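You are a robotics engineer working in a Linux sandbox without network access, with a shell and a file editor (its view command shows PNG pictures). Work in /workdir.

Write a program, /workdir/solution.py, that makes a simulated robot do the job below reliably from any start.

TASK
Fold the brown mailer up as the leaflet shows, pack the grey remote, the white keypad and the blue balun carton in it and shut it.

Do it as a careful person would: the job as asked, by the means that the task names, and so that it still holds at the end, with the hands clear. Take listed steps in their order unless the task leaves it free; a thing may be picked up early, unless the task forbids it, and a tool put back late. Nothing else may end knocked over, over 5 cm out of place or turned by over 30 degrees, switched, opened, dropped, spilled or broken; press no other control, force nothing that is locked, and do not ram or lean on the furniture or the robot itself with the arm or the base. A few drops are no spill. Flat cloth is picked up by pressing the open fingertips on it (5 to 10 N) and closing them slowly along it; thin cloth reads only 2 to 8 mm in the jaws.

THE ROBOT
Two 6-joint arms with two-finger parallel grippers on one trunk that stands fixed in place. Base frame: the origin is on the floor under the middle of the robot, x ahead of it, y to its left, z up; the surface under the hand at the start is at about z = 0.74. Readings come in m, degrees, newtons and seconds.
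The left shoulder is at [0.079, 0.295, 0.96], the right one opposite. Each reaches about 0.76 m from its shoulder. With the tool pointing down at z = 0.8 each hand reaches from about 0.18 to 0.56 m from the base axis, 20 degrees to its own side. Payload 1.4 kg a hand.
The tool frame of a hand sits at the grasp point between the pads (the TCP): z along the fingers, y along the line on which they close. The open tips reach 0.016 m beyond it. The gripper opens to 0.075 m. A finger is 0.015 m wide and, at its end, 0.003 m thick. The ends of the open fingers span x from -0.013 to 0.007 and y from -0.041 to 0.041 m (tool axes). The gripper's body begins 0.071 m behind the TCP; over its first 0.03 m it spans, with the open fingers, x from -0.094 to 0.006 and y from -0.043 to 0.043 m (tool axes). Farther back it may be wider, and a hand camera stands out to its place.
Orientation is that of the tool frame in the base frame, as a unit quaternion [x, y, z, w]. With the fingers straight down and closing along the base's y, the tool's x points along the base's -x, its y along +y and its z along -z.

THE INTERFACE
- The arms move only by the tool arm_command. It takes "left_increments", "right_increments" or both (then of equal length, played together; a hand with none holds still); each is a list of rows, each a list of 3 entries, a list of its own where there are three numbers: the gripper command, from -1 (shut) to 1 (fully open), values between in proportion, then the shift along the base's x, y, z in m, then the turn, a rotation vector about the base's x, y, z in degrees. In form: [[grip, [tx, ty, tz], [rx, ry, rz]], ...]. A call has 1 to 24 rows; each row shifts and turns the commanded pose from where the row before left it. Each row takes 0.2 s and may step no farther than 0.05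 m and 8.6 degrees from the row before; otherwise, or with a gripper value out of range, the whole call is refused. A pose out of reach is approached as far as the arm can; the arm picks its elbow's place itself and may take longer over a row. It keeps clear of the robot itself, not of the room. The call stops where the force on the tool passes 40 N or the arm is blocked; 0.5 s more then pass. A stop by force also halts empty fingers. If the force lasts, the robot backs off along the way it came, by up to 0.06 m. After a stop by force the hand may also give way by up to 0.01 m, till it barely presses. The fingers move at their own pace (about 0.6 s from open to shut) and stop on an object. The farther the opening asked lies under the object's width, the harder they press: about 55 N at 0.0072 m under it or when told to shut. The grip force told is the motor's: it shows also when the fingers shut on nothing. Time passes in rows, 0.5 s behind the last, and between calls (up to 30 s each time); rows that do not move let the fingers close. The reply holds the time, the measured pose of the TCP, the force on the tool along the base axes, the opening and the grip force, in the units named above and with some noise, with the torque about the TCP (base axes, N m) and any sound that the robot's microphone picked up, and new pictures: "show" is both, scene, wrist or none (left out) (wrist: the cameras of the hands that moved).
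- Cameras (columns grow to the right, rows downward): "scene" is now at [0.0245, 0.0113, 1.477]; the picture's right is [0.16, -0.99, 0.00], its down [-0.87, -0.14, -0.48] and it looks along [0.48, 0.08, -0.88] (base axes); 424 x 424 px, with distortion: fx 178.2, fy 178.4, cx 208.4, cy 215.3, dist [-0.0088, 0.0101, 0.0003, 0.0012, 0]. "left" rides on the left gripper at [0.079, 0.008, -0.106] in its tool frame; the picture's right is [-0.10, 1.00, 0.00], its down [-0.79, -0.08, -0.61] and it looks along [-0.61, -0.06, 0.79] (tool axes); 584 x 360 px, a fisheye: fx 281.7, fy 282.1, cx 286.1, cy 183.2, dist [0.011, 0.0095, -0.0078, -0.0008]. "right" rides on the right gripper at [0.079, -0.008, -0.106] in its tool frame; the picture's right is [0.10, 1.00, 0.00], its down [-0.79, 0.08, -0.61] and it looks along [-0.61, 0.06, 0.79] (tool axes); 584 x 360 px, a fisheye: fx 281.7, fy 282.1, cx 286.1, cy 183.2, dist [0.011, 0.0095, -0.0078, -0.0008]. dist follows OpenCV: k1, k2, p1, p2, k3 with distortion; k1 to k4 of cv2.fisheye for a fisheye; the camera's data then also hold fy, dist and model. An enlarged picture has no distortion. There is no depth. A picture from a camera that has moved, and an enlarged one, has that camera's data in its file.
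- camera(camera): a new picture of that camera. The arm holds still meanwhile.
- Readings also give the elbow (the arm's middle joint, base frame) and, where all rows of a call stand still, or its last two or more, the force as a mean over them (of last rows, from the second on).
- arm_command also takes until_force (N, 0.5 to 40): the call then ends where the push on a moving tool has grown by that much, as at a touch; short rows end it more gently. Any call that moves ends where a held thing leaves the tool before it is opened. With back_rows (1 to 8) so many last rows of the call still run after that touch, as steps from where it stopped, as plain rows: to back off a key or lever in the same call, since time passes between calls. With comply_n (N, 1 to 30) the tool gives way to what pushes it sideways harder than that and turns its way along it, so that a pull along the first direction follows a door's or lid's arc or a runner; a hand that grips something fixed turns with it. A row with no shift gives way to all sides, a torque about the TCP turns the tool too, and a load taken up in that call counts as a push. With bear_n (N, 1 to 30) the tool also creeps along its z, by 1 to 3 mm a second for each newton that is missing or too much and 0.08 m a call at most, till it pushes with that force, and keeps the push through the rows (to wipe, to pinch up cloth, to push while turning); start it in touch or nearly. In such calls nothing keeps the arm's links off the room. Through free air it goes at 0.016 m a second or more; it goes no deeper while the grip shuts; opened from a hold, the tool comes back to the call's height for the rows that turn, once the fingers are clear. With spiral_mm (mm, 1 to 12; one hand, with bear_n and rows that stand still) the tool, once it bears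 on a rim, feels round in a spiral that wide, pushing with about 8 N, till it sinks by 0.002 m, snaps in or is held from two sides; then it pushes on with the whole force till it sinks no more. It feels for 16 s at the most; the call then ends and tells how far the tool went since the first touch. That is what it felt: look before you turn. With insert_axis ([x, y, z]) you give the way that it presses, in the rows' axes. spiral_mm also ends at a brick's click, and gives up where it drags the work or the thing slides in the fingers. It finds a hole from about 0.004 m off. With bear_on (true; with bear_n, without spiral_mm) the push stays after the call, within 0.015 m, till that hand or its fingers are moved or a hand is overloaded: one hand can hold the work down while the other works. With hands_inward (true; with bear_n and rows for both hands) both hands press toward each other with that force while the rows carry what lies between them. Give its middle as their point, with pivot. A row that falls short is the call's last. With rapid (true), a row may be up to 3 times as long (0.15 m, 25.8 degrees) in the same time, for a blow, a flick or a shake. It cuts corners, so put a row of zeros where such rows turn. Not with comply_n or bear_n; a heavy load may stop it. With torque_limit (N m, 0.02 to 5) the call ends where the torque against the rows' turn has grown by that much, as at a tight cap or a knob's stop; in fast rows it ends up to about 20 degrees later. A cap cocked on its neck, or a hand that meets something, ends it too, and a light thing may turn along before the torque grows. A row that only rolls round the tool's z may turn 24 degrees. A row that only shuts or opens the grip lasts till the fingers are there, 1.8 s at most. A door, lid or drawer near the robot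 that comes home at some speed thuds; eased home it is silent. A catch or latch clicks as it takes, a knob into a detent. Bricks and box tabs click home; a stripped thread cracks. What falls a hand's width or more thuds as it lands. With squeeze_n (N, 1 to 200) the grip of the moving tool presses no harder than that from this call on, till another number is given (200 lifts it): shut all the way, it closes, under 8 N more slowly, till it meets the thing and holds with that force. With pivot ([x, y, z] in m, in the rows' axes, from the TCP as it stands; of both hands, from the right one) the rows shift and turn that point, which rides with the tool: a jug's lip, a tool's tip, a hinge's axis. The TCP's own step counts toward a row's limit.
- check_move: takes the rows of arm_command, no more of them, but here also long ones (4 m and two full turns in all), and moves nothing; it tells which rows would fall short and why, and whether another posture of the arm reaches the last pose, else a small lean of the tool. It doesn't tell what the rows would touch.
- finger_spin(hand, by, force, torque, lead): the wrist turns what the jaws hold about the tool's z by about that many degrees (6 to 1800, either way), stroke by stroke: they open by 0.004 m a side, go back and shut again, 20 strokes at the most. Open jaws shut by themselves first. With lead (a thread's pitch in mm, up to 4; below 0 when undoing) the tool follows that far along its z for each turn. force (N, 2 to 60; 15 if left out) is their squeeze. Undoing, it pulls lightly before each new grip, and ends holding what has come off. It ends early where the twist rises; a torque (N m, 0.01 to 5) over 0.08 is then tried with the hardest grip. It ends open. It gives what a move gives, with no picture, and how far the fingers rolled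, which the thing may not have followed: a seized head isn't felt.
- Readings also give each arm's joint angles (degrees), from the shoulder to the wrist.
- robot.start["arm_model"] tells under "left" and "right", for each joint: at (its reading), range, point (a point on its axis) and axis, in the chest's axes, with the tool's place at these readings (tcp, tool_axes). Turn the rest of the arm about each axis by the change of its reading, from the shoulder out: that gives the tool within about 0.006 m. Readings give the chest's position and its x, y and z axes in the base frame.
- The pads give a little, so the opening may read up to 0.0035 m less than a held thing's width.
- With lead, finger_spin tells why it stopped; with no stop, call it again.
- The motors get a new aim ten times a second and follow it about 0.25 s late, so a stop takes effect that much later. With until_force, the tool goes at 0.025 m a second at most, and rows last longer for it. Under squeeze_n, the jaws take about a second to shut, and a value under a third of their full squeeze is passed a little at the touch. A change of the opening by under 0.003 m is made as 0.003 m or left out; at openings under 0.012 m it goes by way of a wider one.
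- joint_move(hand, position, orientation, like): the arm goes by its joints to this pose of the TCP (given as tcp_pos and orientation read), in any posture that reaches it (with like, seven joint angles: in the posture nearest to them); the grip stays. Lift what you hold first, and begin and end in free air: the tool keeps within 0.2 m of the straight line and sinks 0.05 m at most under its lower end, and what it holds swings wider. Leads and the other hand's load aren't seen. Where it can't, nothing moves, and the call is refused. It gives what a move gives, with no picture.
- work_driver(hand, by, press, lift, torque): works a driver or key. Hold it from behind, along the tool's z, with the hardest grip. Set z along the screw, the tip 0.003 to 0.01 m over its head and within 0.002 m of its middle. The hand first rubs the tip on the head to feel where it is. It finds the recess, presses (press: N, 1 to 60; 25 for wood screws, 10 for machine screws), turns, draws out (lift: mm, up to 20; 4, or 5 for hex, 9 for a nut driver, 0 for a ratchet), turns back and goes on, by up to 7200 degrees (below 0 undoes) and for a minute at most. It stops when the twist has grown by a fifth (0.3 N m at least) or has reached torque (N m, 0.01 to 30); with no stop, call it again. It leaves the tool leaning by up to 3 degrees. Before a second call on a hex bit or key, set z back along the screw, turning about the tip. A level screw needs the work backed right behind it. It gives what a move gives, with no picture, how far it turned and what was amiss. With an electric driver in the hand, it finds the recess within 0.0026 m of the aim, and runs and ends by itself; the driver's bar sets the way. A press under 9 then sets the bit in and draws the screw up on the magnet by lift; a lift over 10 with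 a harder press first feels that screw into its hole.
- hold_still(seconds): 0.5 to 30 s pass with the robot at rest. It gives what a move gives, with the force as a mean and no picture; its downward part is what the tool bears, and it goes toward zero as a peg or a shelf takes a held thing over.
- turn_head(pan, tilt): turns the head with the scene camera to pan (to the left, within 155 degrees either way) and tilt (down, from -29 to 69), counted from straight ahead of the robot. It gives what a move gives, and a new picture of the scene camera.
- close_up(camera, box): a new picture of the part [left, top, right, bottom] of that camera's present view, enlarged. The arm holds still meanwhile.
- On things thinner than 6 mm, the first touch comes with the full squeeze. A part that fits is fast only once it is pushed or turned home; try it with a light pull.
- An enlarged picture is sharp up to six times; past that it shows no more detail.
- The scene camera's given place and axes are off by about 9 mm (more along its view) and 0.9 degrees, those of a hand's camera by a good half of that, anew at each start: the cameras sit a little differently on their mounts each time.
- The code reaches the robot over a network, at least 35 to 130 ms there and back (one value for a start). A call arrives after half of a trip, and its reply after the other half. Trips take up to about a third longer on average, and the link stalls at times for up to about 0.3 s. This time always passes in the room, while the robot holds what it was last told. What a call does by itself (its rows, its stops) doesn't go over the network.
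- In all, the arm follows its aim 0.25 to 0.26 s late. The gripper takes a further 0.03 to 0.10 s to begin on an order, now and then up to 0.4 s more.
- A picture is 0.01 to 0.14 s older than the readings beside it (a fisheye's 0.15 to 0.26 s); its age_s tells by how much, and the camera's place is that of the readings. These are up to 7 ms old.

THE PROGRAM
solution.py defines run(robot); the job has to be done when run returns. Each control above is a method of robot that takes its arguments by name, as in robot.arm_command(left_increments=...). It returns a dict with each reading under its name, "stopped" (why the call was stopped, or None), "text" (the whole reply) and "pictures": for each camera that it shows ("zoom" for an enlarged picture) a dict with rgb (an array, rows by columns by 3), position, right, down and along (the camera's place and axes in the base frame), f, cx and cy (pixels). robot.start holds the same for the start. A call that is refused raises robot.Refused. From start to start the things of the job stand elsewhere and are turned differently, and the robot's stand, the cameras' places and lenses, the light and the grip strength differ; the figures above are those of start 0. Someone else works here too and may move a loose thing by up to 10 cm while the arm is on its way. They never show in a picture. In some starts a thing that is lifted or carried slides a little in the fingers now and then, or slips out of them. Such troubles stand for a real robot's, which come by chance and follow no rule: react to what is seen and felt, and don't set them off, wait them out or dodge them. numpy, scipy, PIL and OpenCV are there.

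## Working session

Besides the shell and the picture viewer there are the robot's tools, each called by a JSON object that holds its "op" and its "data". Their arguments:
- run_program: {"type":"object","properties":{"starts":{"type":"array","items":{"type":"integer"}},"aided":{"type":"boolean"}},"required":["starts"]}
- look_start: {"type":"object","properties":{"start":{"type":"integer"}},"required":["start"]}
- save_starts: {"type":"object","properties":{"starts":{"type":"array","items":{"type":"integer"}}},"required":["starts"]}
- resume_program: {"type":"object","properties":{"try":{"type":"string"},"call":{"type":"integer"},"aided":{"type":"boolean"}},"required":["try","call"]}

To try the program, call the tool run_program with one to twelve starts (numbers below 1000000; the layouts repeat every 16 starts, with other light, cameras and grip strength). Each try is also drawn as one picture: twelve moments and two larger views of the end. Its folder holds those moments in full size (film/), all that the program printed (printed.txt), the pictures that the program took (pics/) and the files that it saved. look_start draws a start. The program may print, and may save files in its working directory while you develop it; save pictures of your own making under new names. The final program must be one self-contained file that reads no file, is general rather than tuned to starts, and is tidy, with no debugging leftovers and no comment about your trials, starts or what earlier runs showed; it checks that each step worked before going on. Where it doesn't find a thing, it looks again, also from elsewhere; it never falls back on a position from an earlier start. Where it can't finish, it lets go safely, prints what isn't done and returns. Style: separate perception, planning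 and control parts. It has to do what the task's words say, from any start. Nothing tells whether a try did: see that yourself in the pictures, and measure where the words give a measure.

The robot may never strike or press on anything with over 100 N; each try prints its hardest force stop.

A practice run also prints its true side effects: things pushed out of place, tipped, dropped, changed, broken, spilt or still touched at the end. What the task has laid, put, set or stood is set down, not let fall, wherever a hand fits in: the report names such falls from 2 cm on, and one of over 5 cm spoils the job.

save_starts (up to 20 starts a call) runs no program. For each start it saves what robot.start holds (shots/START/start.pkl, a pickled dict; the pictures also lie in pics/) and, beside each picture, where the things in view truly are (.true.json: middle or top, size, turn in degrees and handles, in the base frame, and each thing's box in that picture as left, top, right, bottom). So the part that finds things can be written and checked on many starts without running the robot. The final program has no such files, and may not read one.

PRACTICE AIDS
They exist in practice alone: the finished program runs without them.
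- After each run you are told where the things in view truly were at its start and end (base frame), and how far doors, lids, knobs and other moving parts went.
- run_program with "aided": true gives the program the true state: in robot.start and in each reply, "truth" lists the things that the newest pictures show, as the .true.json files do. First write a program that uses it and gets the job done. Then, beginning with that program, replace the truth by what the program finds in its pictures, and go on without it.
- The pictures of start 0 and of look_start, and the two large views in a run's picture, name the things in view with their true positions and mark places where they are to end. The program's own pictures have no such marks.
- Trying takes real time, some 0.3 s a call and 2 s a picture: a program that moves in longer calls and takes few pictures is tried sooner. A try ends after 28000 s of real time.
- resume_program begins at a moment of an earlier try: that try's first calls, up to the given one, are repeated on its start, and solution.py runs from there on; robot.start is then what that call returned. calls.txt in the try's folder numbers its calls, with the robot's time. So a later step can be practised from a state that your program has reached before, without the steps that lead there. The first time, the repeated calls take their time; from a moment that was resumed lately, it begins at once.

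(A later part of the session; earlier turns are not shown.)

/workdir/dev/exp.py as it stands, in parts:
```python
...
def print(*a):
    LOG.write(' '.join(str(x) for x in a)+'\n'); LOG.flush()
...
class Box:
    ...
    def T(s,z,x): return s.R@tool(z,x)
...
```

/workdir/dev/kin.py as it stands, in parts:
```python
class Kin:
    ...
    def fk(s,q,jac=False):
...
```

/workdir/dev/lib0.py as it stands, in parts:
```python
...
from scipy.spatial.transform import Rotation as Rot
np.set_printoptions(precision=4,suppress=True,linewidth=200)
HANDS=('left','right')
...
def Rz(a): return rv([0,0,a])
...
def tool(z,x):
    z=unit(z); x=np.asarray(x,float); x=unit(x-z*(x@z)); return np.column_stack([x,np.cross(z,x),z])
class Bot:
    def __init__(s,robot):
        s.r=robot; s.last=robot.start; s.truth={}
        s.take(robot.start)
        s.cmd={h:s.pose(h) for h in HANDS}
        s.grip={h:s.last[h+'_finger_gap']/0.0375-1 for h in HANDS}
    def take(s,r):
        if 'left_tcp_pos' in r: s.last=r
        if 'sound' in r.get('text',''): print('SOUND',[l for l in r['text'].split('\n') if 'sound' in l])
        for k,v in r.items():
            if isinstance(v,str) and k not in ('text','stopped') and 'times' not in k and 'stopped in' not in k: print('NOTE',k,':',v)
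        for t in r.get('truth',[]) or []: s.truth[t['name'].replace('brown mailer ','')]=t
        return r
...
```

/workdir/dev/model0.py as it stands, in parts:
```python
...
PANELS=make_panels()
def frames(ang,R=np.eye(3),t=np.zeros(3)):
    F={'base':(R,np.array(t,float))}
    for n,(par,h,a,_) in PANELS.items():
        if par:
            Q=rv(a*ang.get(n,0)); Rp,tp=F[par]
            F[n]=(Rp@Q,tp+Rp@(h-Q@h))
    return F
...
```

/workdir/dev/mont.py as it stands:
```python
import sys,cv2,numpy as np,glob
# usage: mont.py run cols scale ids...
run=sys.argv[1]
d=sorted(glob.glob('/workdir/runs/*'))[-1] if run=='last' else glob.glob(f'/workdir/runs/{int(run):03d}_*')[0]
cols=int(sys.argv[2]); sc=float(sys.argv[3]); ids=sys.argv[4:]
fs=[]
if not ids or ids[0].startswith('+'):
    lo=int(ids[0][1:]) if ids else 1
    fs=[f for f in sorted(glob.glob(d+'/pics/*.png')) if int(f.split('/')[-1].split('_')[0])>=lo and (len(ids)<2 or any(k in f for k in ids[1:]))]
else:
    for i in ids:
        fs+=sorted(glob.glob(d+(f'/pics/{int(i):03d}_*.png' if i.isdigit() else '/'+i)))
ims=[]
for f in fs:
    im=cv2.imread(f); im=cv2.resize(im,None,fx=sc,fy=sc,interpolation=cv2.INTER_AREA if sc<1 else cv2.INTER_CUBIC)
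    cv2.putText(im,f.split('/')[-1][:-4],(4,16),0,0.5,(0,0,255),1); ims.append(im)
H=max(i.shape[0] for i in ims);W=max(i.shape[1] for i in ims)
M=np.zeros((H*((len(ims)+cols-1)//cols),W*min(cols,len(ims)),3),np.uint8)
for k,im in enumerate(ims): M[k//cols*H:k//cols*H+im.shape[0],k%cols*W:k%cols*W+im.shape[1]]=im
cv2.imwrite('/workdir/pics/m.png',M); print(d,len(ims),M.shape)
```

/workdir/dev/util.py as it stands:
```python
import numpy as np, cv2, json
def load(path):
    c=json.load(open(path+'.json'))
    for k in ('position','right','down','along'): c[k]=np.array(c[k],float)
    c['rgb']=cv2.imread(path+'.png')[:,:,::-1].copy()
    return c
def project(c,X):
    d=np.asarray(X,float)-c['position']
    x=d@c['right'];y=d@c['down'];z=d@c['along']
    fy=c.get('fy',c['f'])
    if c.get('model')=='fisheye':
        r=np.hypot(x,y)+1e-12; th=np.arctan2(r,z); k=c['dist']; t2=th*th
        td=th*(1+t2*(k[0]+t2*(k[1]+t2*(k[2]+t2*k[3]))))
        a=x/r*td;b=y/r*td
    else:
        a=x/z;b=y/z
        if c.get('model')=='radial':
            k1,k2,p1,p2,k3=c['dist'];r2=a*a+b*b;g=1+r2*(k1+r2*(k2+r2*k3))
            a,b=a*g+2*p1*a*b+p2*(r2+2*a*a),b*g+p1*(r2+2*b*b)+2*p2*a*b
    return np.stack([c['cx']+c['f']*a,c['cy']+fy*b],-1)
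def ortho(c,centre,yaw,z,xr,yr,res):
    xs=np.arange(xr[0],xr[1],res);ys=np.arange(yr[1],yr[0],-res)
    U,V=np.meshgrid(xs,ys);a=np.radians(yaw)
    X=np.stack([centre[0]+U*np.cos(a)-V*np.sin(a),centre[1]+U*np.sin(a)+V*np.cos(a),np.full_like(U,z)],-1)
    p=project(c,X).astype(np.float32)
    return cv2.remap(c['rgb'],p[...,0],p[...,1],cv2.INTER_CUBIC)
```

View /workdir/runs/017_start5/film.png

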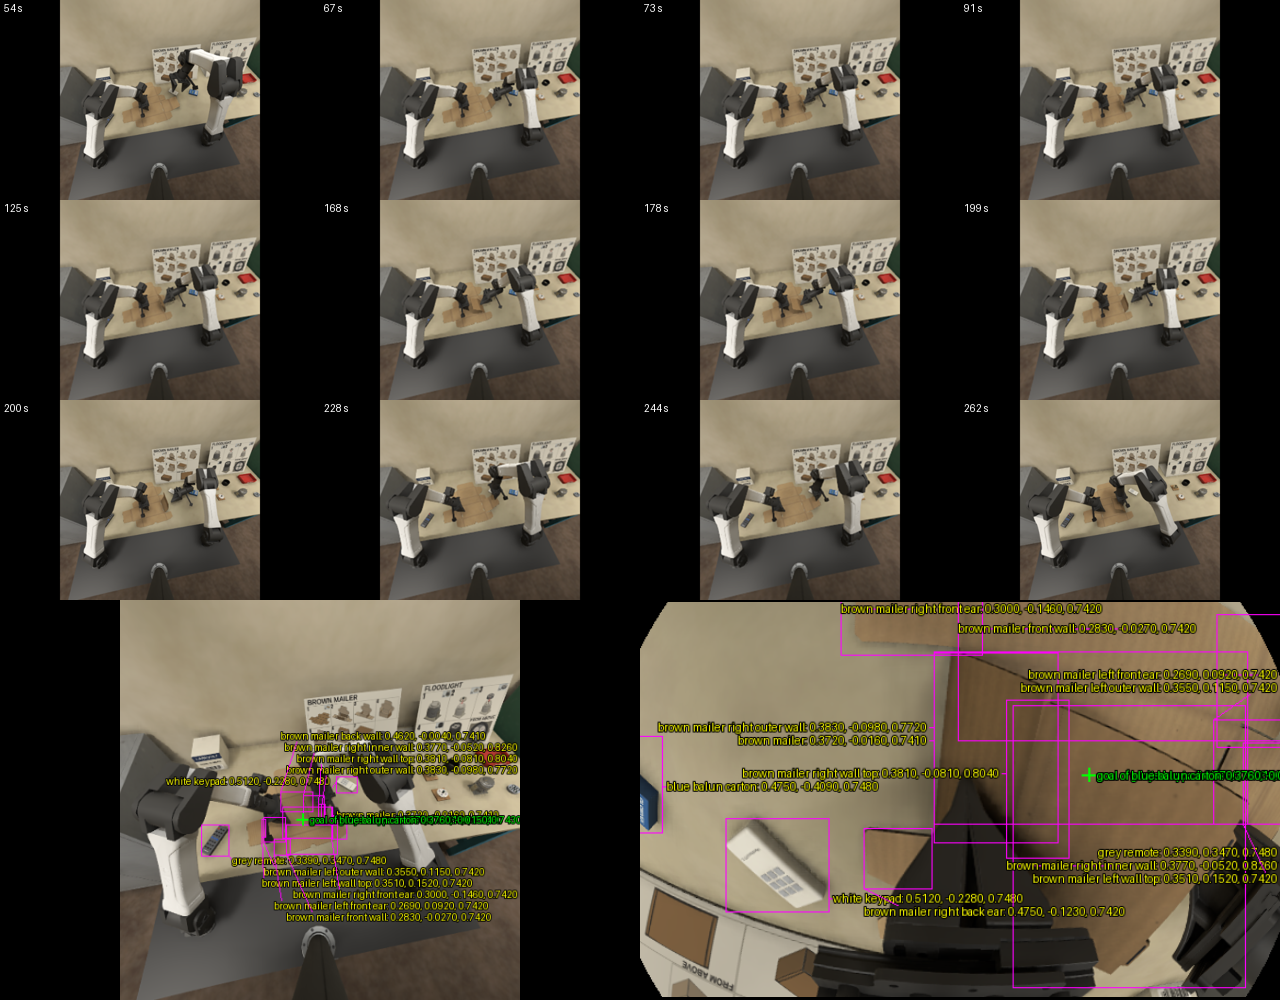

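```bash
cd /workdir; ls runs/00[3-6]*/pics | head -60; python3 - <<'E'
import pickle,json
s=pickle.load(open('shots/5/start.pkl','rb'))
print(json.dumps(s['arm_model']))
print([k for k in s])
E
```

```text
runs/003_start0/pics:
000_left.json
000_left.png
000_right.json
000_right.png
000_scene.json
000_scene.png
001_scene.json
001_scene.png
002_scene.json
002_scene.png
003_zoom.json
003_zoom.png
004_zoom.json
004_zoom.png

runs/004_start0/pics:
000_left.json
000_left.png
000_right.json
000_right.png
000_scene.json
000_scene.png
002_scene.json
002_scene.png
003_zoom.json
003_zoom.png
004_zoom.json
004_zoom.png
005_zoom.json
005_zoom.png
006_zoom.json
006_zoom.png
007_zoom.json
007_zoom.png
008_zoom.json
008_zoom.png
009_zoom.json
009_zoom.png
010_zoom.json
010_zoom.png
011_zoom.json
011_zoom.png
012_scene.json
012_scene.png
013_zoom.json
013_zoom.png
014_zoom.json
014_zoom.png
015_zoom.json
015_zoom.png
016_zoom.json
016_zoom.png

runs/005_start0/pics:
000_left.json
000_left.png
000_right.json
000_right.png
000_scene.json
{"left": {"at": [31.54, 16.69, 0.0, 91.71, 71.14, 89.45, 30.95], "range": [[-148.0, 173.0], [-88.0, 118.0], [0.0, 0.0], [2.0, 175.0], [-88.0, 88.0], [2.0, 178.0], [-118.0, 118.0]], "point": [[0.06, 0.3, -0.0409], [0.077, 0.2895, 0.0], [0.077, 0.2895, 0.0], [0.1416, 0.2499, 0.2529], [0.3559, 0.1183, 0.2325], [0.3901, 0.0974, 0.1588], [0.3565, 0.1176, 0.1232]], "axis": [[0.0, 0.0, -1.0], [0.5231, 0.8523, 0.0], [0.0, 0.0, 0.0], [0.5231, 0.8523, 0.0], [0.5231, 0.8523, 0.0], [0.8522, -0.5231, 0.008], [-0.0018, 0.0124, 0.9999]], "slides": [false, false, false, false, false, false, false], "tcp": [0.3127, 0.1164, -0.0079], "tool_axes": [[-0.9999, 0.0103, -0.0019], [0.0104, 0.9999, -0.0124], [0.0018, -0.0124, -0.9999]]}, "right": {"at": [28.68, 11.6, 0.0, 93.41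, 74.55, 89.65, 28.31], "range": [[-148.0, 173.0], [-88.0, 118.0], [0.0, 0.0], [2.0, 175.0], [-88.0, 88.0], [2.0, 178.0], [-118.0, 118.0]], "point": [[0.06, -0.3, -0.0409], [0.0775, -0.2904, 0.0], [0.0775, -0.2904, 0.0], [0.1241, -0.2649, 0.2586], [0.3454, -0.1439, 0.2531], [0.3805, -0.1247, 0.1794], [0.346, -0.1433, 0.1438]], "axis": [[0.0, 0.0, 1.0], [-0.4799, 0.8773, 0.0], [0.0, 0.0, 0.0], [-0.4799, 0.8773, 0.0], [-0.4799, 0.8773, 0.0], [-0.8773, -0.4799, -0.0075], [0.0036, 0.009, -1.0]], "slides": [false, false, false, false, false, false, false], "tcp": [0.3025, -0.1424, 0.0126], "tool_axes": [[-1.0, -0.0064, -0.0037], [-0.0064, 0.9999, 0.009], [0.0036, 0.009, -1.0]]}}
['stopped', 'text', 'time_s', 'left_tcp_pos', 'left_orientation', 'left_ft_force', 'left_moment', 'left_finger_gap', 'left_finger_force', 'left_joint angles', 'left_elbow', 'right_tcp_pos', 'right_orientation', 'right_ft_force', 'right_moment', 'right_finger_gap', 'right_finger_force', 'right_joint angles', 'right_elbow', 'chest position', 'chest axes', 'head pan, tilt', 'pictures', 'arm_model']
```

```bash
cd /workdir; python3 dev/mont.py 4 4 0.7 +3 zoom
```

```text
/workdir/runs/004_start0 13 (1188, 1188, 3)
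```

View /workdir/pics/m.png

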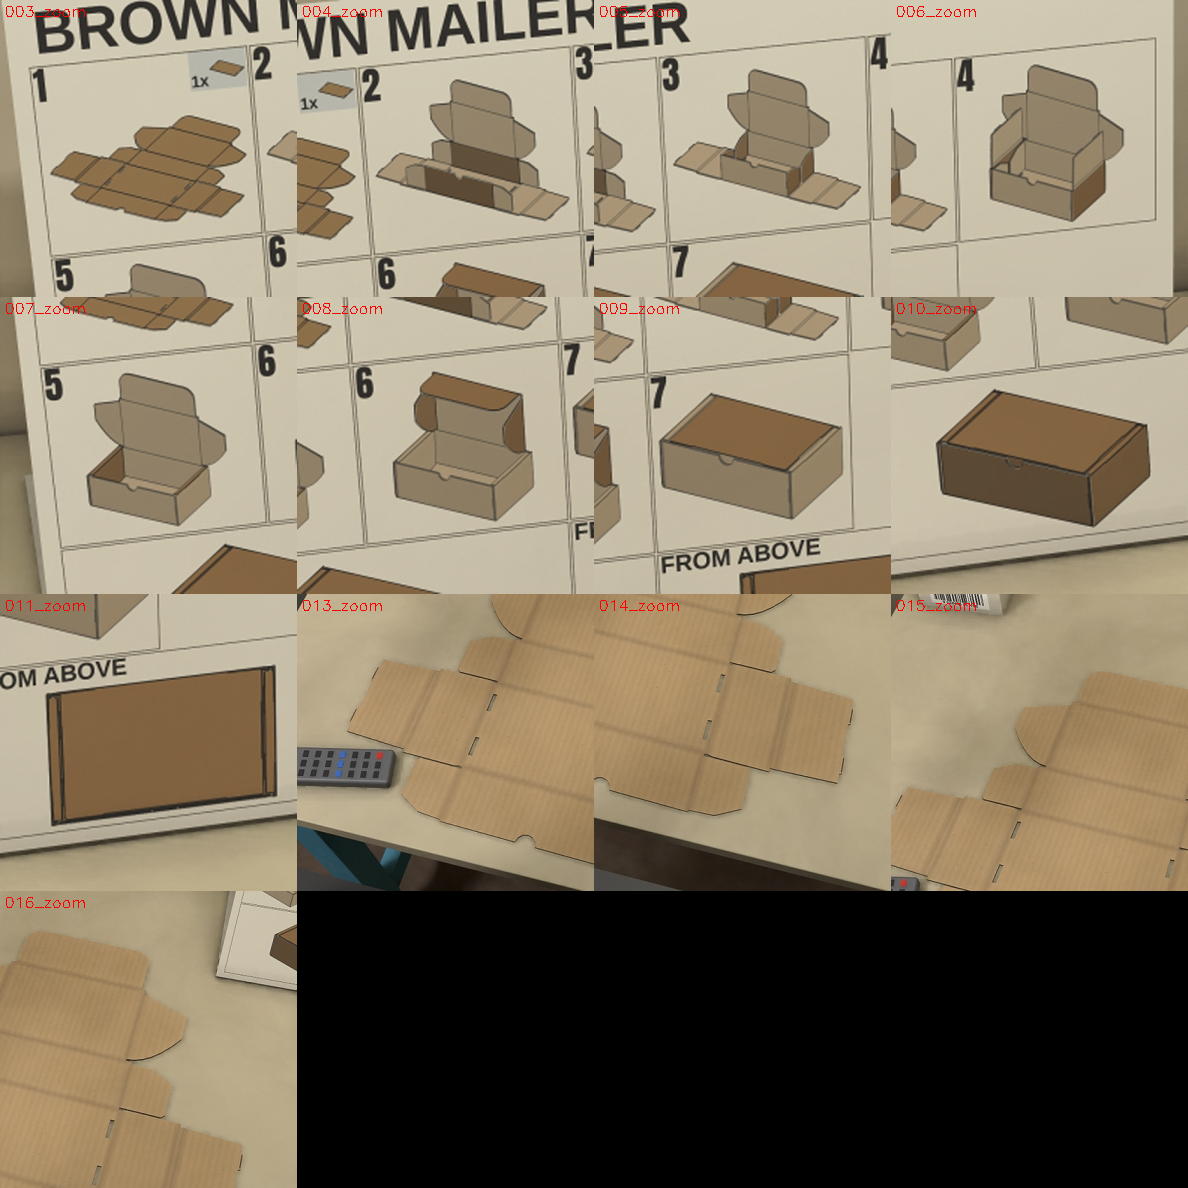

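```bash
mkdir -p /workdir/src; cd /workdir; cat > dev/off.py <<'E'
"""offline planning helpers (mailer frame, mm)"""
import numpy as np, cv2, pickle
from scipy.spatial.transform import Rotation as Rot
from scipy.spatial import cKDTree
np.set_printoptions(precision=1,suppress=True,linewidth=200)
exec(open('/workdir/dev/lib0.py').read().split('class Bot')[0].replace('precision=4','precision=1'))
exec(open('/workdir/dev/model0.py').read())
def sd(a): return np.sin(np.radians(a))
def cd(a): return np.cos(np.radians(a))
LIM=np.array([[-148,173],[-88,118],[2,175],[-88,88],[2,178],[-118,118.]])
def ik(h,p,R):
    s=1 if h=='right' else -1
    W=p-0.1664*R[:,2]-0.044*R[:,0]; S=np.array([0.06,-0.3*s,0.96]); d=W-S
    psi=np.arctan2(d[1],d[0]); er=np.array([np.cos(psi),np.sin(psi),0]); et=np.array([-er[1],er[0],0]); z=R[:,2]
    phi=np.arctan2(z@er,z[2])%(2*np.pi)
    link=er*np.sin(phi)+np.array([0,0,np.cos(phi)]); J4=W-0.0737*link
    r=(J4-S)@er-0.02; hh=(J4-S)[2]; D=np.hypot(r,hh); a,b=0.264,0.2523
    c=(D*D-a*a-b*b)/(2*a*b)
    if c>1: return None,None
    e=np.arccos(max(c,-1)); q2=np.arctan2(r,hh)-np.arctan2(b*np.sin(e),a+b*np.cos(e)); q3=e+np.radians(13.76)
    x0=np.cross(et,link)
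    q6=np.arctan2(np.cross(x0,R[:,0])@z,x0@R[:,0])
    q=np.degrees([s*psi,q2,q3,phi-q2-q3,np.pi/2+s*np.arcsin(z@et),s*q6])
    E=S+er*(0.02+a*np.sin(q2))+[0,0,a*np.cos(q2)]
    return q,dict(W=W,J4=J4,E=E,S=S,x0=x0,et=et)
def margin(q): return -99 if q is None else np.minimum(q-LIM[:,0],LIM[:,1]-q).min()
def grip_pts(gap):
    P=[];L=[]
    for z in np.r_[16:-73:-4]:
        xl=np.interp(-z,[-16,40,57,72],[-6,-55,-95,-95]); th=np.interp(-z,[-16,0,20,40,60,72],[2,5,10,17,24.5,27])
        for x in np.linspace(xl,6,max(3,int((6-xl)/5))):
            for s in (-1,1):
                for y in (0,th): P.append((x,s*(gap/2+y),z)); L.append('tip' if z>-10 else 'finger')
    for x in np.linspace(-95,6,15):
        for y in np.linspace(-43,43,13):
            for z in (-72,-87): P.append((x,y,z)); L.append('rail')
    for a in range(0,360,20):
        for z in range(-90,-150,-10): P.append((-45+30*cd(a),30*sd(a),z)); L.append('motor')
    for x in range(-15,75,8):
        for y in (-12,12):
            for z in (-118,-132): P.append((x,y,z)); L.append('camarm')
    for x in (65,82,100):
        for y in (-25,0,25):
            for z in (-100,-120,-140): P.append((x,y,z)); L.append('cam')
    return np.array(P,float)/1000,np.array(L)
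SPH=Rot.random(120,random_state=0).apply([0,0,1])
def arm_pts(h,p,R,gap):
    q,J=ik(h,p,R); P,L=grip_pts(gap); P=P@R.T+p
    if q is not None:
        ex=[J['W']+0.042*SPH,J['W']-0.035*J['x0']+0.035*SPH,J['J4']+0.045*SPH]+[J['J4']+(J['E']-J['J4'])*t+0.04*SPH for t in np.linspace(0.15,1,7)]
        P=np.vstack([P]+ex); L=np.r_[L,['wrist']*360,['fore']*840]
    return q,P,L
def panel_pts(ang,R,t):
    out={}
    for n,(Rp,tp) in frames(ang,R,t).items():
        pts=PANELS[n][3]; lo,hi=pts.min(0),pts.max(0)
        g=np.array([(x,y) for x in np.arange(lo[0],hi[0],0.004) for y in np.arange(lo[1],hi[1],0.004) if cv2.pointPolygonTest((pts*1000).astype(np.float32),(x*1000,y*1000),False)>=0]) if n not in _C else None
        if g is not None: _C[n]=np.vstack([g]+[np.linspace(a,b,int(np.linalg.norm(b-a)/0.003)+2) for a,b in zip(pts,np.roll(pts,-1,0))])
        out[n]=np.c_[_C[n],np.zeros(len(_C[n]))]@Rp.T+tp
    return out
_C={}
class Sc:
    def __init__(s,x=0.41,y=0,yaw=-90): s.R=Rz(yaw); s.t=np.array([x,y,0.74])
    def pose(s,X,R,tip=(0,0,16)):
        R=s.R@R; return s.t+s.R@np.array(X)/1000-R@np.array(tip)/1000,R
    def check(s,ang,hands,lim=12,tag=''):
        """hands: {h:(X,R,gap[,tip])}"""
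        PP=panel_pts(ang,s.R,s.t+[0,0,0.0015]); cl={}; txt=tag
        for h,v in hands.items():
            p,R=s.pose(v[0],v[1],*v[3:]); q,P,L=arm_pts(h,p,R,v[2]); cl[h]=(P,L)
            txt+=f' | {h[0]} '+('UNREACH' if q is None else 'q'+str(np.round(q).astype(int))+(' LIMIT' if margin(q)<3 else ''))
            for part in dict.fromkeys(L):
                Q=P[L==part]; T=cKDTree(Q)
                zz=(Q[:,2].min()-0.74)*1000
                if zz<lim and part not in('tip',) and (part!='finger' or zz<4): txt+=f' {part}/table:{zz:.0f}'
                for n,X in PP.items():
                    d=T.query(X,distance_upper_bound=0.03)[0].min()*1000-1.5
                    if d<(lim if part not in('tip','finger') else 5): txt+=f' {part}/{n}:{d:.0f}'
        if len(cl)==2:
            d,i=cKDTree(cl['left'][0]).query(cl['right'][0]); k=d.argmin()
            txt+=f" | arms {d[k]*1000:.0f} ({cl['left'][1][i[k]]},{cl['right'][1][k]})"
        print(txt)
def aim(az,tilt,roll):
    """fingers point toward azimuth az (mailer frame, deg from +x), tilt from straight down; roll 0: camera on the lower side"""
    z=np.array([cd(az)*sd(tilt),sd(az)*sd(tilt),-cd(tilt)]); x=np.array([-cd(az)*cd(tilt),-sd(az)*cd(tilt),-sd(tilt)])
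    return tool(z,x)@Rz(roll)
E
python3 - <<'E'
exec(open('/workdir/dev/off.py').read())
for k in (0,5,9):
    s=pickle.load(open(f'/workdir/shots/{k}/start.pkl','rb'))
    for h in HANDS:
        print(ik(h,np.array(s[h+'_tcp_pos']),Rot.from_quat(s[h+'_orientation']).as_matrix())[0], s[h+'_joint angles'])
exec(open('/workdir/dev/kin.py').read())
K={h:Kin(s,h) for h in HANDS}
for h in HANDS:
    q=np.radians([20,30,90,30,50,70]); p,R=K[h].fk(q); print(h,ik(h,p,R)[0])
E
```

```text
[15.1 12.1 97.4 70.1 90.  14.5] [15.1, 12.0, 0.0, 97.4, 70.1, 90.0, 14.5]
[36.4 25.3 79.6 74.6 89.6 36. ] [36.4, 25.4, 0.0, 79.5, 74.7, 90.4, 36.0]
[31.6 16.7 91.8 71.1 90.5 31. ] [31.5, 16.7, 0.0, 91.7, 71.1, 89.4, 31.0]
[28.7 11.6 93.4 74.5 90.3 28.3] [28.7, 11.6, 0.0, 93.4, 74.6, 89.6, 28.3]
[-16.9   6.5 104.5  69.5  89.6 -16.6] [-16.9, 6.5, 0.0, 104.5, 69.5, 90.5, -16.4]
[ 4.8 14.9 93.9 71.  90.3  4.4] [4.7, 14.9, 0.0, 93.9, 71.0, 89.6, 4.4]
left [ 20.   30.1  89.9  30.  130.   70. ]
right [ 20.   30.1  90.   30.  130.   70. ]
```

```bash
cd /workdir; sed -i 's/np.pi\/2+s\*np.arcsin/np.pi\/2-s*np.arcsin/' dev/off.py; cat > dev/t2.py <<'E'
exec(open('/workdir/dev/off.py').read()); exec(open('/workdir/dev/util.py').read())
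ims=[]
for k in range(16):
    c=load(f'/workdir/shots/{k}/pics/000_scene')
    res=0.0035
    im=ortho(c,(0,0),-90,0.74,(-0.7,0.7),(0.08,1.0),res)[:,:,::-1].copy()
    def px(p): return (int((-p[1]+0.7)/res),int((1.0-p[0])/res))
    T={t['name']:t for t in json.load(open(f'/workdir/shots/{k}/pics/000_scene.true.json'))['things']}
    m=T['brown mailer']
    for n,(R,t) in frames({},Rz(m['yaw']),m['centre']).items():
        X=np.c_[PANELS[n][3],np.zeros(len(PANELS[n][3]))]@R.T+t
        cv2.polylines(im,[np.array([px(p) for p in X])],True,(255,0,0),1)
    for n,t in T.items():
        if 'mailer' not in n and 'centre' in t:
            X=np.array([[1,1,0],[1,-1,0],[-1,-1,0],[-1,1,0]])*np.array(t['size'])/2@Rz(t['yaw']).T+t['centre']
            cv2.polylines(im,[np.array([px(p) for p in X])],True,(0,0,255),1)
    for x in (0.2,0.4,0.6,0.8): cv2.line(im,px((x,0.7)),px((x,0.65)),(0,255,0),1); cv2.drawMarker(im,px((x,0)),(0,255,0),0,5)
    cv2.putText(im,str(k),(5,15),0,0.5,(0,0,255),1)
    ims.append(im)
cv2.imwrite('/workdir/pics/m.png',np.vstack([np.hstack(ims[i:i+4]) for i in range(0,16,4)]))
E
python3 dev/t2.py
```

```text
(no output)
```

View /workdir/pics/m.png

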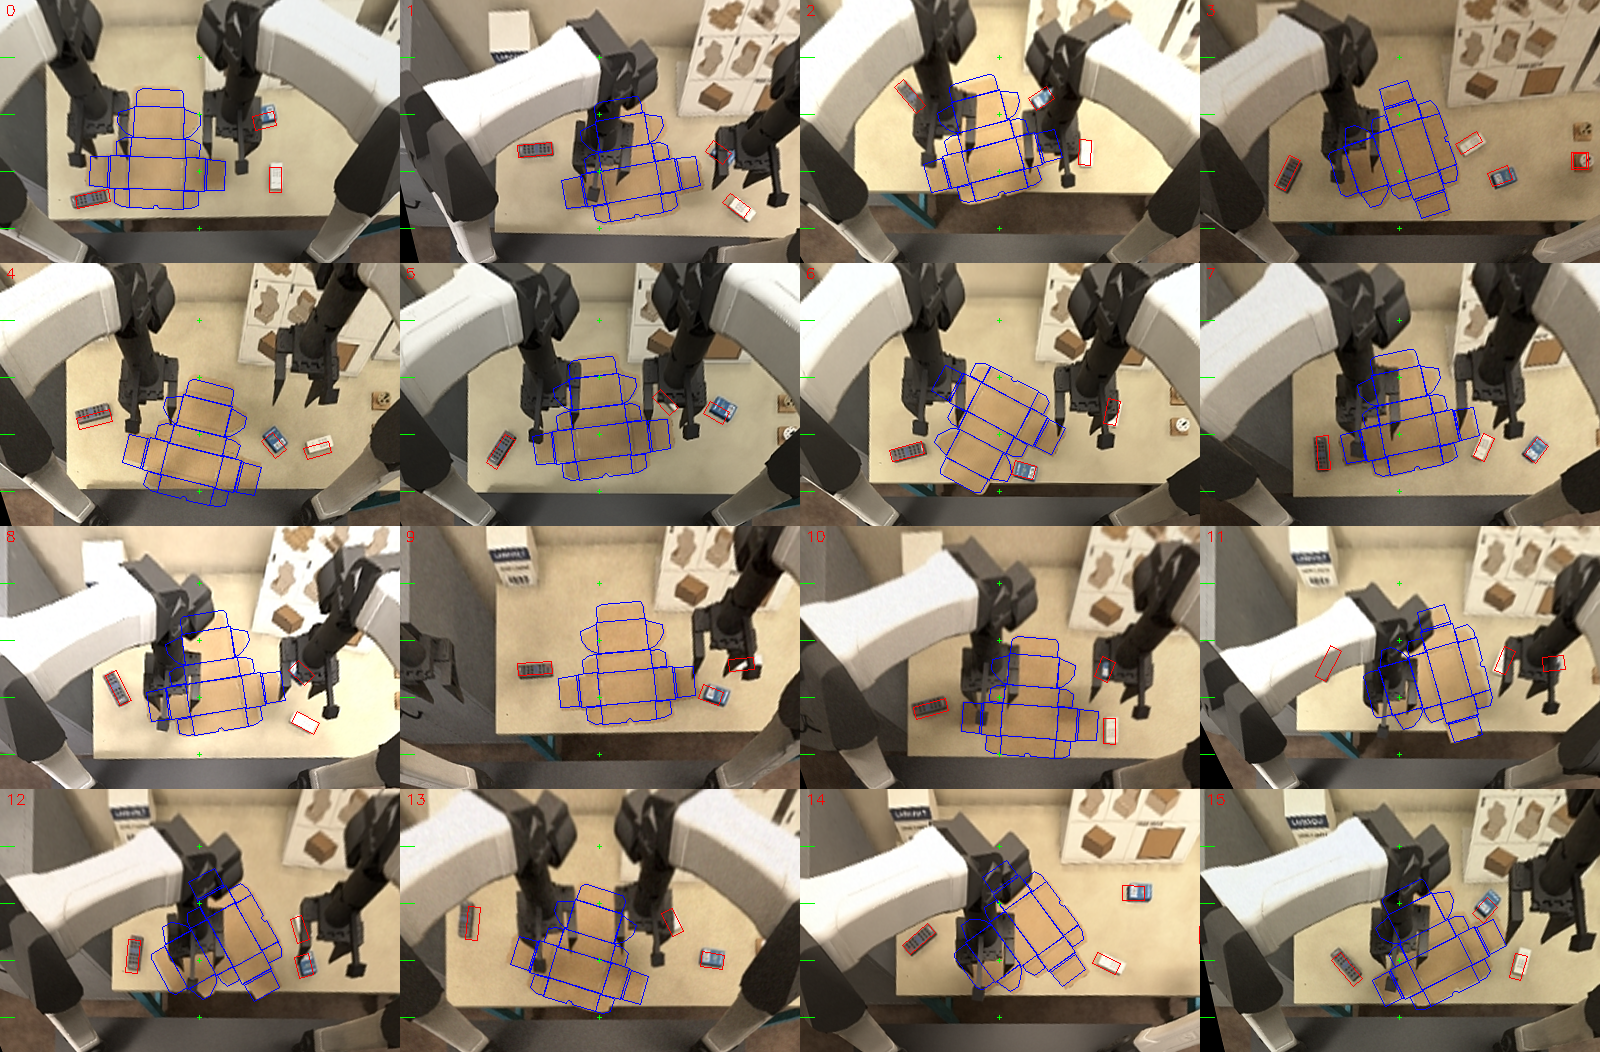

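```bash
cd /workdir; cat > dev/t3.py <<'E'
exec(open('/workdir/dev/off.py').read())
for cx in (0.38,0.44):
    S=Sc(cx); print('cx',cx)
    hold=((-170,0,3),aim(0,25,0),75)
    holdb=((-170,0,3),aim(0,25,180),75)
    for roll in (90,-90):
        R=aim(90,20,roll); s=np.sign(R[1,1])
        for th in (0,90,145):
            r=70 if th==0 else 45
            S.check({'front':th},{'left':hold,'right':((45,-56.5-r*cd(th)-3*sd(th),r*sd(th)-3*cd(th)+4*(th==0)),R,75,(0,-s*37.5,16))},tag=f'front {roll} {th}')
    for roll in (90,-90):
        R=aim(180,20,roll); s=np.sign(R[0,1])
        S.check({'front':85},{'left':hold,'right':((150,95,1),R,75,(0,s*37.5,16))},tag=f'ear lift {roll}')
        S.check({'front':85,'bearR':70},{'left':hold,'right':((120,95,30),R,75,(0,s*37.5,16))},tag=f'ear lift {roll}')
    for roll in (90,):
      for az in (180,195):
        R=aim(az,58,roll)
        for th in (0,30,60,90,120,145):
            r=50
            S.check({'front':85,'back':th,'bearR':38*(th<10)},{'left':hold,'right':((104 if th==0 else 70,56.5+r*cd(th)+8*sd(th),max(3,r*sd(th)-8*cd(th))),R,0)},tag=f'back {az} {th}')
E
python3 dev/t3.py
```

```text
cx 0.38
front 90 0 | l q[ 16  31 121  21  66 -72] tip/outerL:3 tip/topL:1 tip/innerL:0 | r q[ 52  21 140   7 106 140] LIMIT tip/front:2 | arms 79 (finger,cam)
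front 90 90 | l q[ 16  31 121  21  66 -72] tip/outerL:3 tip/topL:1 tip/innerL:0 | r q[ 42  19 126  19 103 130] LIMIT tip/front:2 | arms 78 (finger,cam)
front 90 145 | l q[ 16  31 121  21  66 -72] tip/outerL:3 tip/topL:1 tip/innerL:0 | r q[ 38  27 120  17 102 126] LIMIT tip/front:1 | arms 69 (finger,cam)
front -90 0 | l q[ 16  31 121  21  66 -72] tip/outerL:3 tip/topL:1 tip/innerL:0 | r q[ 61  32 120  19 107 -31] tip/front:2 | arms 66 (finger,finger)
front -90 90 | l q[ 16  31 121  21  66 -72] tip/outerL:3 tip/topL:1 tip/innerL:0 | r q[ 52  31 108  29 106 -40] tip/front:2 | arms 70 (finger,finger)
front -90 145 | l q[ 16  31 121  21  66 -72] tip/outerL:3 tip/topL:1 tip/innerL:0 | r q[ 48  37 102  27 105 -44] tip/front:1 | arms 66 (finger,rail)
ear lift 90 | l q[ 16  31 121  21  66 -72] tip/outerL:3 tip/topL:1 tip/innerL:0 | r q[15 56 73 46 71 16] tip/bearR:2 | arms 200 (finger,finger)
ear lift 90 | l q[ 16  31 121  21  66 -72] tip/outerL:3 tip/topL:1 tip/innerL:0 | r q[18 55 68 51 71 20] | arms 171 (finger,finger)
ear lift -90 | l q[ 16  31 121  21  66 -72] tip/outerL:3 tip/topL:1 tip/innerL:0 | r q[  18   40  104   29   71 -161] LIMIT tip/bearR:2 | arms 199 (finger,finger)
ear lift -90 | l q[ 16  31 121  21  66 -72] tip/outerL:3 tip/topL:1 tip/innerL:0 | r q[  22   38  100   34   72 -156] LIMIT | arms 169 (finger,finger)
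back 180 0 | l q[ 16  31 121  21  66 -72] tip/outerL:3 tip/topL:1 tip/innerL:0 | r q[ 5 66 75 31 32  9] tip/bearR:-1 finger/bearR:-0 | arms 246 (finger,tip)
back 180 30 | l q[ 16  31 121  21  66 -72] tip/outerL:3 tip/topL:1 tip/innerL:0 | r q[ 9 63 78 25 33 17] tip/back:-0 tip/lid:-1 tip/bearR:-1 tip/wingR:-1 finger/back:-0 finger/lid:1 finger/bearR:-0 finger/wingR:-1 rail/wingR:0 | arms 208 (finger,tip)
back 180 60 | l q[ 16  31 121  21  66 -72] tip/outerL:3 tip/topL:1 tip/innerL:0 | r q[ 9 57 85 23 33 17] tip/back:-1 tip/lid:0 tip/bearR:-1 tip/wingR:3 finger/back:0 finger/lid:2 finger/bearR:-0 finger/wingR:-0 rail/wingR:0 motor/wingR:1 | arms 198 (finger,tip)
back 180 90 | l q[ 16  31 121  21  66 -72] tip/outerL:3 tip/topL:1 tip/innerL:0 finger/wingL:1 | r q[10 51 94 19 33 18] tip/back:1 tip/lid:1 tip/bearR:1 tip/wingR:2 finger/back:1 finger/lid:2 finger/bearR:1 finger/wingR:1 rail/wingR:1 | arms 194 (finger,tip)
back 180 120 | l q[ 16  31 121  21  66 -72] tip/outerL:3 tip/topL:1 tip/innerL:0 rail/wingL:-0 motor/wingL:6 | r q[ 11  48 103  13  34  19] tip/back:1 tip/bearR:4 finger/bearR:5 cam/wingR:12 | arms 194 (finger,tip)
back 180 145 | l q[ 16  31 121  21  66 -72] tip/outerL:3 tip/topL:1 tip/innerL:0 finger/wingL:0 | r q[ 11  47 108   8  34  20] tip/back:1 | arms 199 (finger,tip)
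back 195 0 | l q[ 16  31 121  21  66 -72] tip/outerL:3 tip/topL:1 tip/innerL:0 | r q[  6  88  29  76  33 -16] tip/bearR:-1 finger/bearR:-0 | arms 246 (finger,tip)
back 195 30 | l q[ 16  31 121  21  66 -72] tip/outerL:3 tip/topL:1 tip/innerL:0 | r q[10 82 38 68 32 -9] tip/back:-0 tip/lid:0 tip/bearR:2 tip/wingR:2 finger/back:0 finger/lid:-0 finger/bearR:-0 finger/wingR:-1 rail/lid:12 rail/wingR:-1 motor/wingR:5 | arms 209 (finger,tip)
back 195 60 | l q[ 16  31 121  21  66 -72] tip/outerL:3 tip/topL:1 tip/innerL:0 | r q[11 73 51 63 32 -8] tip/back:0 tip/lid:2 tip/bearR:3 tip/wingR:3 finger/back:0 finger/lid:1 finger/bearR:-0 finger/wingR:-1 rail/wingR:-1 motor/wingR:8 | arms 198 (finger,tip)
back 195 90 | l q[ 16  31 121  21  66 -72] tip/outerL:3 tip/topL:1 tip/innerL:0 finger/wingL:1 | r q[11 65 66 56 32 -7] tip/back:1 tip/lid:5 | arms 192 (finger,tip)
back 195 120 | l q[ 16  31 121  21  66 -72] tip/outerL:3 tip/topL:1 tip/innerL:0 rail/wingL:-0 motor/wingL:6 | r q[12 59 78 48 32 -6] tip/back:1 | arms 193 (finger,tip)
back 195 145 | l q[ 16  31 121  21  66 -72] tip/outerL:3 tip/topL:1 tip/innerL:0 finger/wingL:0 | r q[12 57 86 42 32 -5] tip/back:1 | arms 197 (finger,tip)
cx 0.44
front 90 0 | l q[ 14  40 104  30  66 -75] tip/outerL:3 tip/topL:1 tip/innerL:0 | r q[ 43  26 130   9 103 131] LIMIT tip/front:2 | arms 79 (finger,cam)
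front 90 90 | l q[ 14  40 104  30  66 -75] tip/outerL:3 tip/topL:1 tip/innerL:0 | r q[ 36  27 114  22 102 124] LIMIT tip/front:2 | arms 78 (finger,cam)
front 90 145 | l q[ 14  40 104  30  66 -75] tip/outerL:3 tip/topL:1 tip/innerL:0 | r q[ 32  35 106  22 101 121] LIMIT tip/front:1 | arms 69 (finger,cam)
front -90 0 | l q[ 14  40 104  30  66 -75] tip/outerL:3 tip/topL:1 tip/innerL:0 | r q[ 53  37 111  20 106 -39] tip/front:2 | arms 66 (finger,finger)
front -90 90 | l q[ 14  40 104  30  66 -75] tip/outerL:3 tip/topL:1 tip/innerL:0 | r q[ 46  38  96  32 104 -46] tip/front:2 | arms 70 (finger,finger)
front -90 145 | l q[ 14  40 104  30  66 -75] tip/outerL:3 tip/topL:1 tip/innerL:0 | r q[ 42  45  88  32 103 -50] tip/front:1 | arms 66 (finger,rail)
ear lift 90 | l q[ 14  40 104  30  66 -75] tip/outerL:3 tip/topL:1 tip/innerL:0 | r q[13 76 34 66 71 14] tip/bearR:2 | arms 200 (finger,finger)
ear lift 90 | l q[ 14  40 104  30  66 -75] tip/outerL:3 tip/topL:1 tip/innerL:0 | r UNREACH | arms 171 (finger,finger)
ear lift -90 | l q[ 14  40 104  30  66 -75] tip/outerL:3 tip/topL:1 tip/innerL:0 | r q[  16   51   84   40   71 -163] LIMIT tip/bearR:2 | arms 199 (finger,finger)
ear lift -90 | l q[ 14  40 104  30  66 -75] tip/outerL:3 tip/topL:1 tip/innerL:0 | r q[  20   49   80   45   71 -159] LIMIT | arms 169 (finger,finger)
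back 180 0 | l q[ 14  40 104  30  66 -75] tip/outerL:3 tip/topL:1 tip/innerL:0 | r q[ 4 84 38 52 32  8] tip/bearR:-1 finger/bearR:-0 | arms 246 (finger,tip)
back 180 30 | l q[ 14  40 104  30  66 -75] tip/outerL:3 tip/topL:1 tip/innerL:0 | r q[ 8 79 44 44 33 15] tip/back:-0 tip/lid:-1 tip/bearR:-1 tip/wingR:-1 finger/back:-0 finger/lid:1 finger/bearR:-0 finger/wingR:-1 rail/wingR:0 | arms 208 (finger,tip)
back 180 60 | l q[ 14  40 104  30  66 -75] tip/outerL:3 tip/topL:1 tip/innerL:0 | r q[ 8 71 56 40 33 16] tip/back:-1 tip/lid:0 tip/bearR:-1 tip/wingR:3 finger/back:0 finger/lid:2 finger/bearR:-0 finger/wingR:-0 rail/wingR:0 motor/wingR:1 | arms 198 (finger,tip)
back 180 90 | l q[ 14  40 104  30  66 -75] tip/outerL:3 tip/topL:1 tip/innerL:0 finger/wingL:1 | r q[ 9 63 69 34 33 16] tip/back:1 tip/lid:1 tip/bearR:1 tip/wingR:2 finger/back:1 finger/lid:2 finger/bearR:1 finger/wingR:1 rail/wingR:1 | arms 194 (finger,tip)
back 180 120 | l q[ 14  40 104  30  66 -75] tip/outerL:3 tip/topL:1 tip/innerL:0 rail/wingL:-0 motor/wingL:6 | r q[ 9 58 81 27 33 17] tip/back:1 tip/bearR:4 finger/bearR:5 cam/wingR:12 | arms 194 (finger,tip)
back 180 145 | l q[ 14  40 104  30  66 -75] tip/outerL:3 tip/topL:1 tip/innerL:0 finger/wingL:0 | r q[10 56 88 21 33 18] tip/back:1 | arms 199 (finger,tip)
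back 195 0 | l q[ 14  40 104  30  66 -75] tip/outerL:3 tip/topL:1 tip/innerL:0 | r UNREACH tip/bearR:-1 finger/bearR:-0 | arms 246 (finger,tip)
back 195 30 | l q[ 14  40 104  30  66 -75] tip/outerL:3 tip/topL:1 tip/innerL:0 | r UNREACH tip/back:-0 tip/lid:0 tip/bearR:2 tip/wingR:2 finger/back:0 finger/lid:-0 finger/bearR:-0 finger/wingR:-1 rail/lid:12 rail/wingR:-1 motor/wingR:5 | arms 209 (finger,tip)
back 195 60 | l q[ 14  40 104  30  66 -75] tip/outerL:3 tip/topL:1 tip/innerL:0 | r UNREACH tip/back:0 tip/lid:2 tip/bearR:3 tip/wingR:3 finger/back:0 finger/lid:1 finger/bearR:-0 finger/wingR:-1 rail/wingR:-1 motor/wingR:8 | arms 198 (finger,tip)
back 195 90 | l q[ 14  40 104  30  66 -75] tip/outerL:3 tip/topL:1 tip/innerL:0 finger/wingL:1 | r UNREACH tip/back:1 tip/lid:5 | arms 192 (finger,tip)
back 195 120 | l q[ 14  40 104  30  66 -75] tip/outerL:3 tip/topL:1 tip/innerL:0 rail/wingL:-0 motor/wingL:6 | r q[10 76 44 68 32 -9] tip/back:1 | arms 193 (finger,tip)
back 195 145 | l q[ 14  40 104  30  66 -75] tip/outerL:3 tip/topL:1 tip/innerL:0 finger/wingL:0 | r q[11 71 57 59 32 -8] tip/back:1 | arms 197 (finger,tip)
```

```bash
cd /workdir; cat > src/a_geom.py <<'E'
import cv2
import numpy as np
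from scipy.spatial.transform import Rotation

# ---------------------------------------------------------------------------
# Geometry. Lengths are millimetres and angles degrees throughout.
# ---------------------------------------------------------------------------

SIDES = (1, -1)
HAND_NAME = {1: 'right', -1: 'left'}
UP = np.array([0.0, 0.0, 1.0])
TABLE_Z = 740.0


def sin(a):
    return np.sin(np.radians(a))


def cos(a):
    return np.cos(np.radians(a))


def atan2(y, x):
    return np.degrees(np.arctan2(y, x))


def wrap(a, period=360.0):
    return (a + period / 2) % period - period / 2


def vec(*xs):
    return np.array(xs, float)


def norm(v):
    return float(np.linalg.norm(v))


def unit(v):
    return np.asarray(v, float) / norm(v)


def turn(rotation_vector):
    return cv2.Rodrigues(np.radians(np.asarray(rotation_vector, float)))[0]


def turn_z(a):
    return turn((0, 0, a))


def turn_vector(matrix):
    return Rotation.from_matrix(matrix).as_rotvec(degrees=True)


class Pose:
    """A rigid placement: rotation R and position p."""

    def __init__(self, R=None, p=(0, 0, 0)):
        self.R = np.eye(3) if R is None else R
        self.p = np.array(p, float)

    def __matmul__(self, other):
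        return Pose(self.R @ other.R, self.R @ other.p + self.p)

    def __call__(self, points):
        return np.asarray(points, float) @ self.R.T + self.p

    def inverse(self):
        return Pose(self.R.T, -self.R.T @ self.p)

    def shifted(self, offset):
        return Pose(self.R, self.p + offset)

    @property
    def yaw(self):
        return atan2(self.R[1, 0], self.R[0, 0])


def flat_pose(x, y, yaw, z=TABLE_Z):
    return Pose(turn_z(yaw), (x, y, z))


def pointing(azimuth, tilt, roll=0.0):
    """Tool axes with the fingers leaning by tilt toward azimuth; at roll 0 the camera trails."""
    z = vec(cos(azimuth) * sin(tilt), sin(azimuth) * sin(tilt), -cos(tilt))
    x = vec(-cos(azimuth) * cos(tilt), -sin(azimuth) * cos(tilt), -sin(tilt))
    return np.column_stack([x, np.cross(z, x), z]) @ turn_z(roll)


# ---------------------------------------------------------------------------
# The arms
# ---------------------------------------------------------------------------

JOINT_RANGE = np.array([[-148, 173], [-88, 118], [2, 175], [-88, 88], [2, 178], [-118, 118]], float)
UPPER_ARM, FOREARM, FOREARM_KINK, WRIST_LINK = 264.0, 252.3, 13.76, 73.7
WRIST_IN_TOOL = vec(-44.0, 0.0, -166.4)
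TIP = 16.0
OPEN = 75.0


def shoulder(side):
    return vec(60.0, -300.0 * side, 960.0)


def joints_for(side, tool):
    """Joint angles that reach a tool pose, or None beyond the arm's length."""
    reach = tool(WRIST_IN_TOOL) - shoulder(side)
    heading = atan2(reach[1], reach[0])
    out, across = vec(cos(heading), sin(heading), 0), vec(-sin(heading), cos(heading), 0)
    x, z = tool.R[:, 0], tool.R[:, 2]
    pitch = atan2(z @ out, z[2]) % 360
    link = out * sin(pitch) + UP * cos(pitch)
    reach = reach - WRIST_LINK * link
    r, h = reach @ out - 20.0, reach[2]
    c = (r * r + h * h - UPPER_ARM ** 2 - FOREARM ** 2) / (2 * UPPER_ARM * FOREARM)
    if abs(c) > 1:
        return None
    bend = np.degrees(np.arccos(c))
    q2 = atan2(r, h) - atan2(FOREARM * sin(bend), UPPER_ARM + FOREARM * cos(bend))
    q3 = bend + FOREARM_KINK
    x0 = np.cross(across, link)
    return vec(side * heading, q2, q3, pitch - q2 - q3, 90 - side * np.degrees(np.arcsin(z @ across)),
               side * atan2(np.cross(x0, x) @ z, x0 @ x))


def arm_shape(side, q):
    """Tool pose and the chain (shoulder, elbow, forearm end, wrist) for joint angles q."""
    heading, pitch = side * q[0], q[1] + q[2] + q[3]
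    out, across = vec(cos(heading), sin(heading), 0), vec(-sin(heading), cos(heading), 0)
    chain = [shoulder(side) + 20.0 * out]
    for length, a in ((UPPER_ARM, q[1]), (FOREARM, q[1] + q[2] - FOREARM_KINK), (WRIST_LINK, pitch)):
        chain.append(chain[-1] + length * (out * sin(a) + UP * cos(a)))
    link = out * sin(pitch) + UP * cos(pitch)
    swing = side * (90 - q[4])
    z, x = link * cos(swing) + across * sin(swing), np.cross(across, link)
    R = np.column_stack([x, np.cross(z, x), z]) @ turn_z(side * q[5])
    return Pose(R, chain[-1] - R @ WRIST_IN_TOOL), np.array(chain)


def joint_margin(side, tool):
    """Degrees left to the nearest joint limit; a nearly straight elbow counts as a limit."""
    q = joints_for(side, tool)
    if q is None:
        return -180.0
    return min(np.minimum(q - JOINT_RANGE[:, 0], JOINT_RANGE[:, 1] - q).min(), q[2] - FOREARM_KINK - 12)
E
python3 - <<'E'
exec(open('/workdir/src/a_geom.py').read())
for s in SIDES:
    q=vec(20,30,90,30,50,70); T,c=arm_shape(s,q); print(joints_for(s,T),T.p)
import pickle
np_=np
exec(open('/workdir/dev/lib0.py').read().split('class Bot')[0]); exec(open('/workdir/dev/kin.py').read())
st=pickle.load(open('/workdir/shots/5/start.pkl','rb'))
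for h in HANDS: print(Kin(st,h).fk(np.radians(q))[0])
E
grep -h "would" runs/01*/log.txt | cut -c1-420 | head -5; cat runs/017_start5/calls.txt | tail -3 | cut -c1-300
```

```text
[20. 30. 90. 30. 50. 70.] [452.82746358  -9.49223686 959.34588543]
[20. 30. 90. 30. 50. 70.] [452.82746358   9.49223686 959.34588543]
[0.453  0.0095 0.9591]
[ 0.453  -0.0095  0.959 ]
CHECK left hand would fall short: row 16, 17, 18 (row 16: the arm would meet the other arm; short by 0.004 m and 1.0 degrees; another posture of the arm reaches the last pose)
NOTE left hand out of reach, approached as far as the arm can : row 17 (row 17: the arm would meet the other arm; short by 0.029 m and 5.0 degrees)
CHECK left hand would fall short: row 7, 8, 9, 10, 11, 12, 13, 14, 15, 16 (row 7: the arm would meet the other arm; short by 0.004 m and 0.0 degrees; no clear posture reaches the last pose from here; it does with the tool turned by [-8.0, -13.0, 0.0] degrees about the base axes)
NOTE left hand out of reach, approached as far as the arm can : row 7 (row 7: the arm would meet the other arm; short by 0.005 m and 0.0 degrees)
CHECK left hand would fall short: row 1, 2 (row 1: the arm would meet the other arm; short by 0.006 m and 0.0 degrees; no clear posture reaches the last pose from here; it does with the tool turned by [2.0, -14.0, 4.0] degrees about the base axes)
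176 261.1 s check_move
177 262.1 s arm_command
178 262.1 s close_up
```

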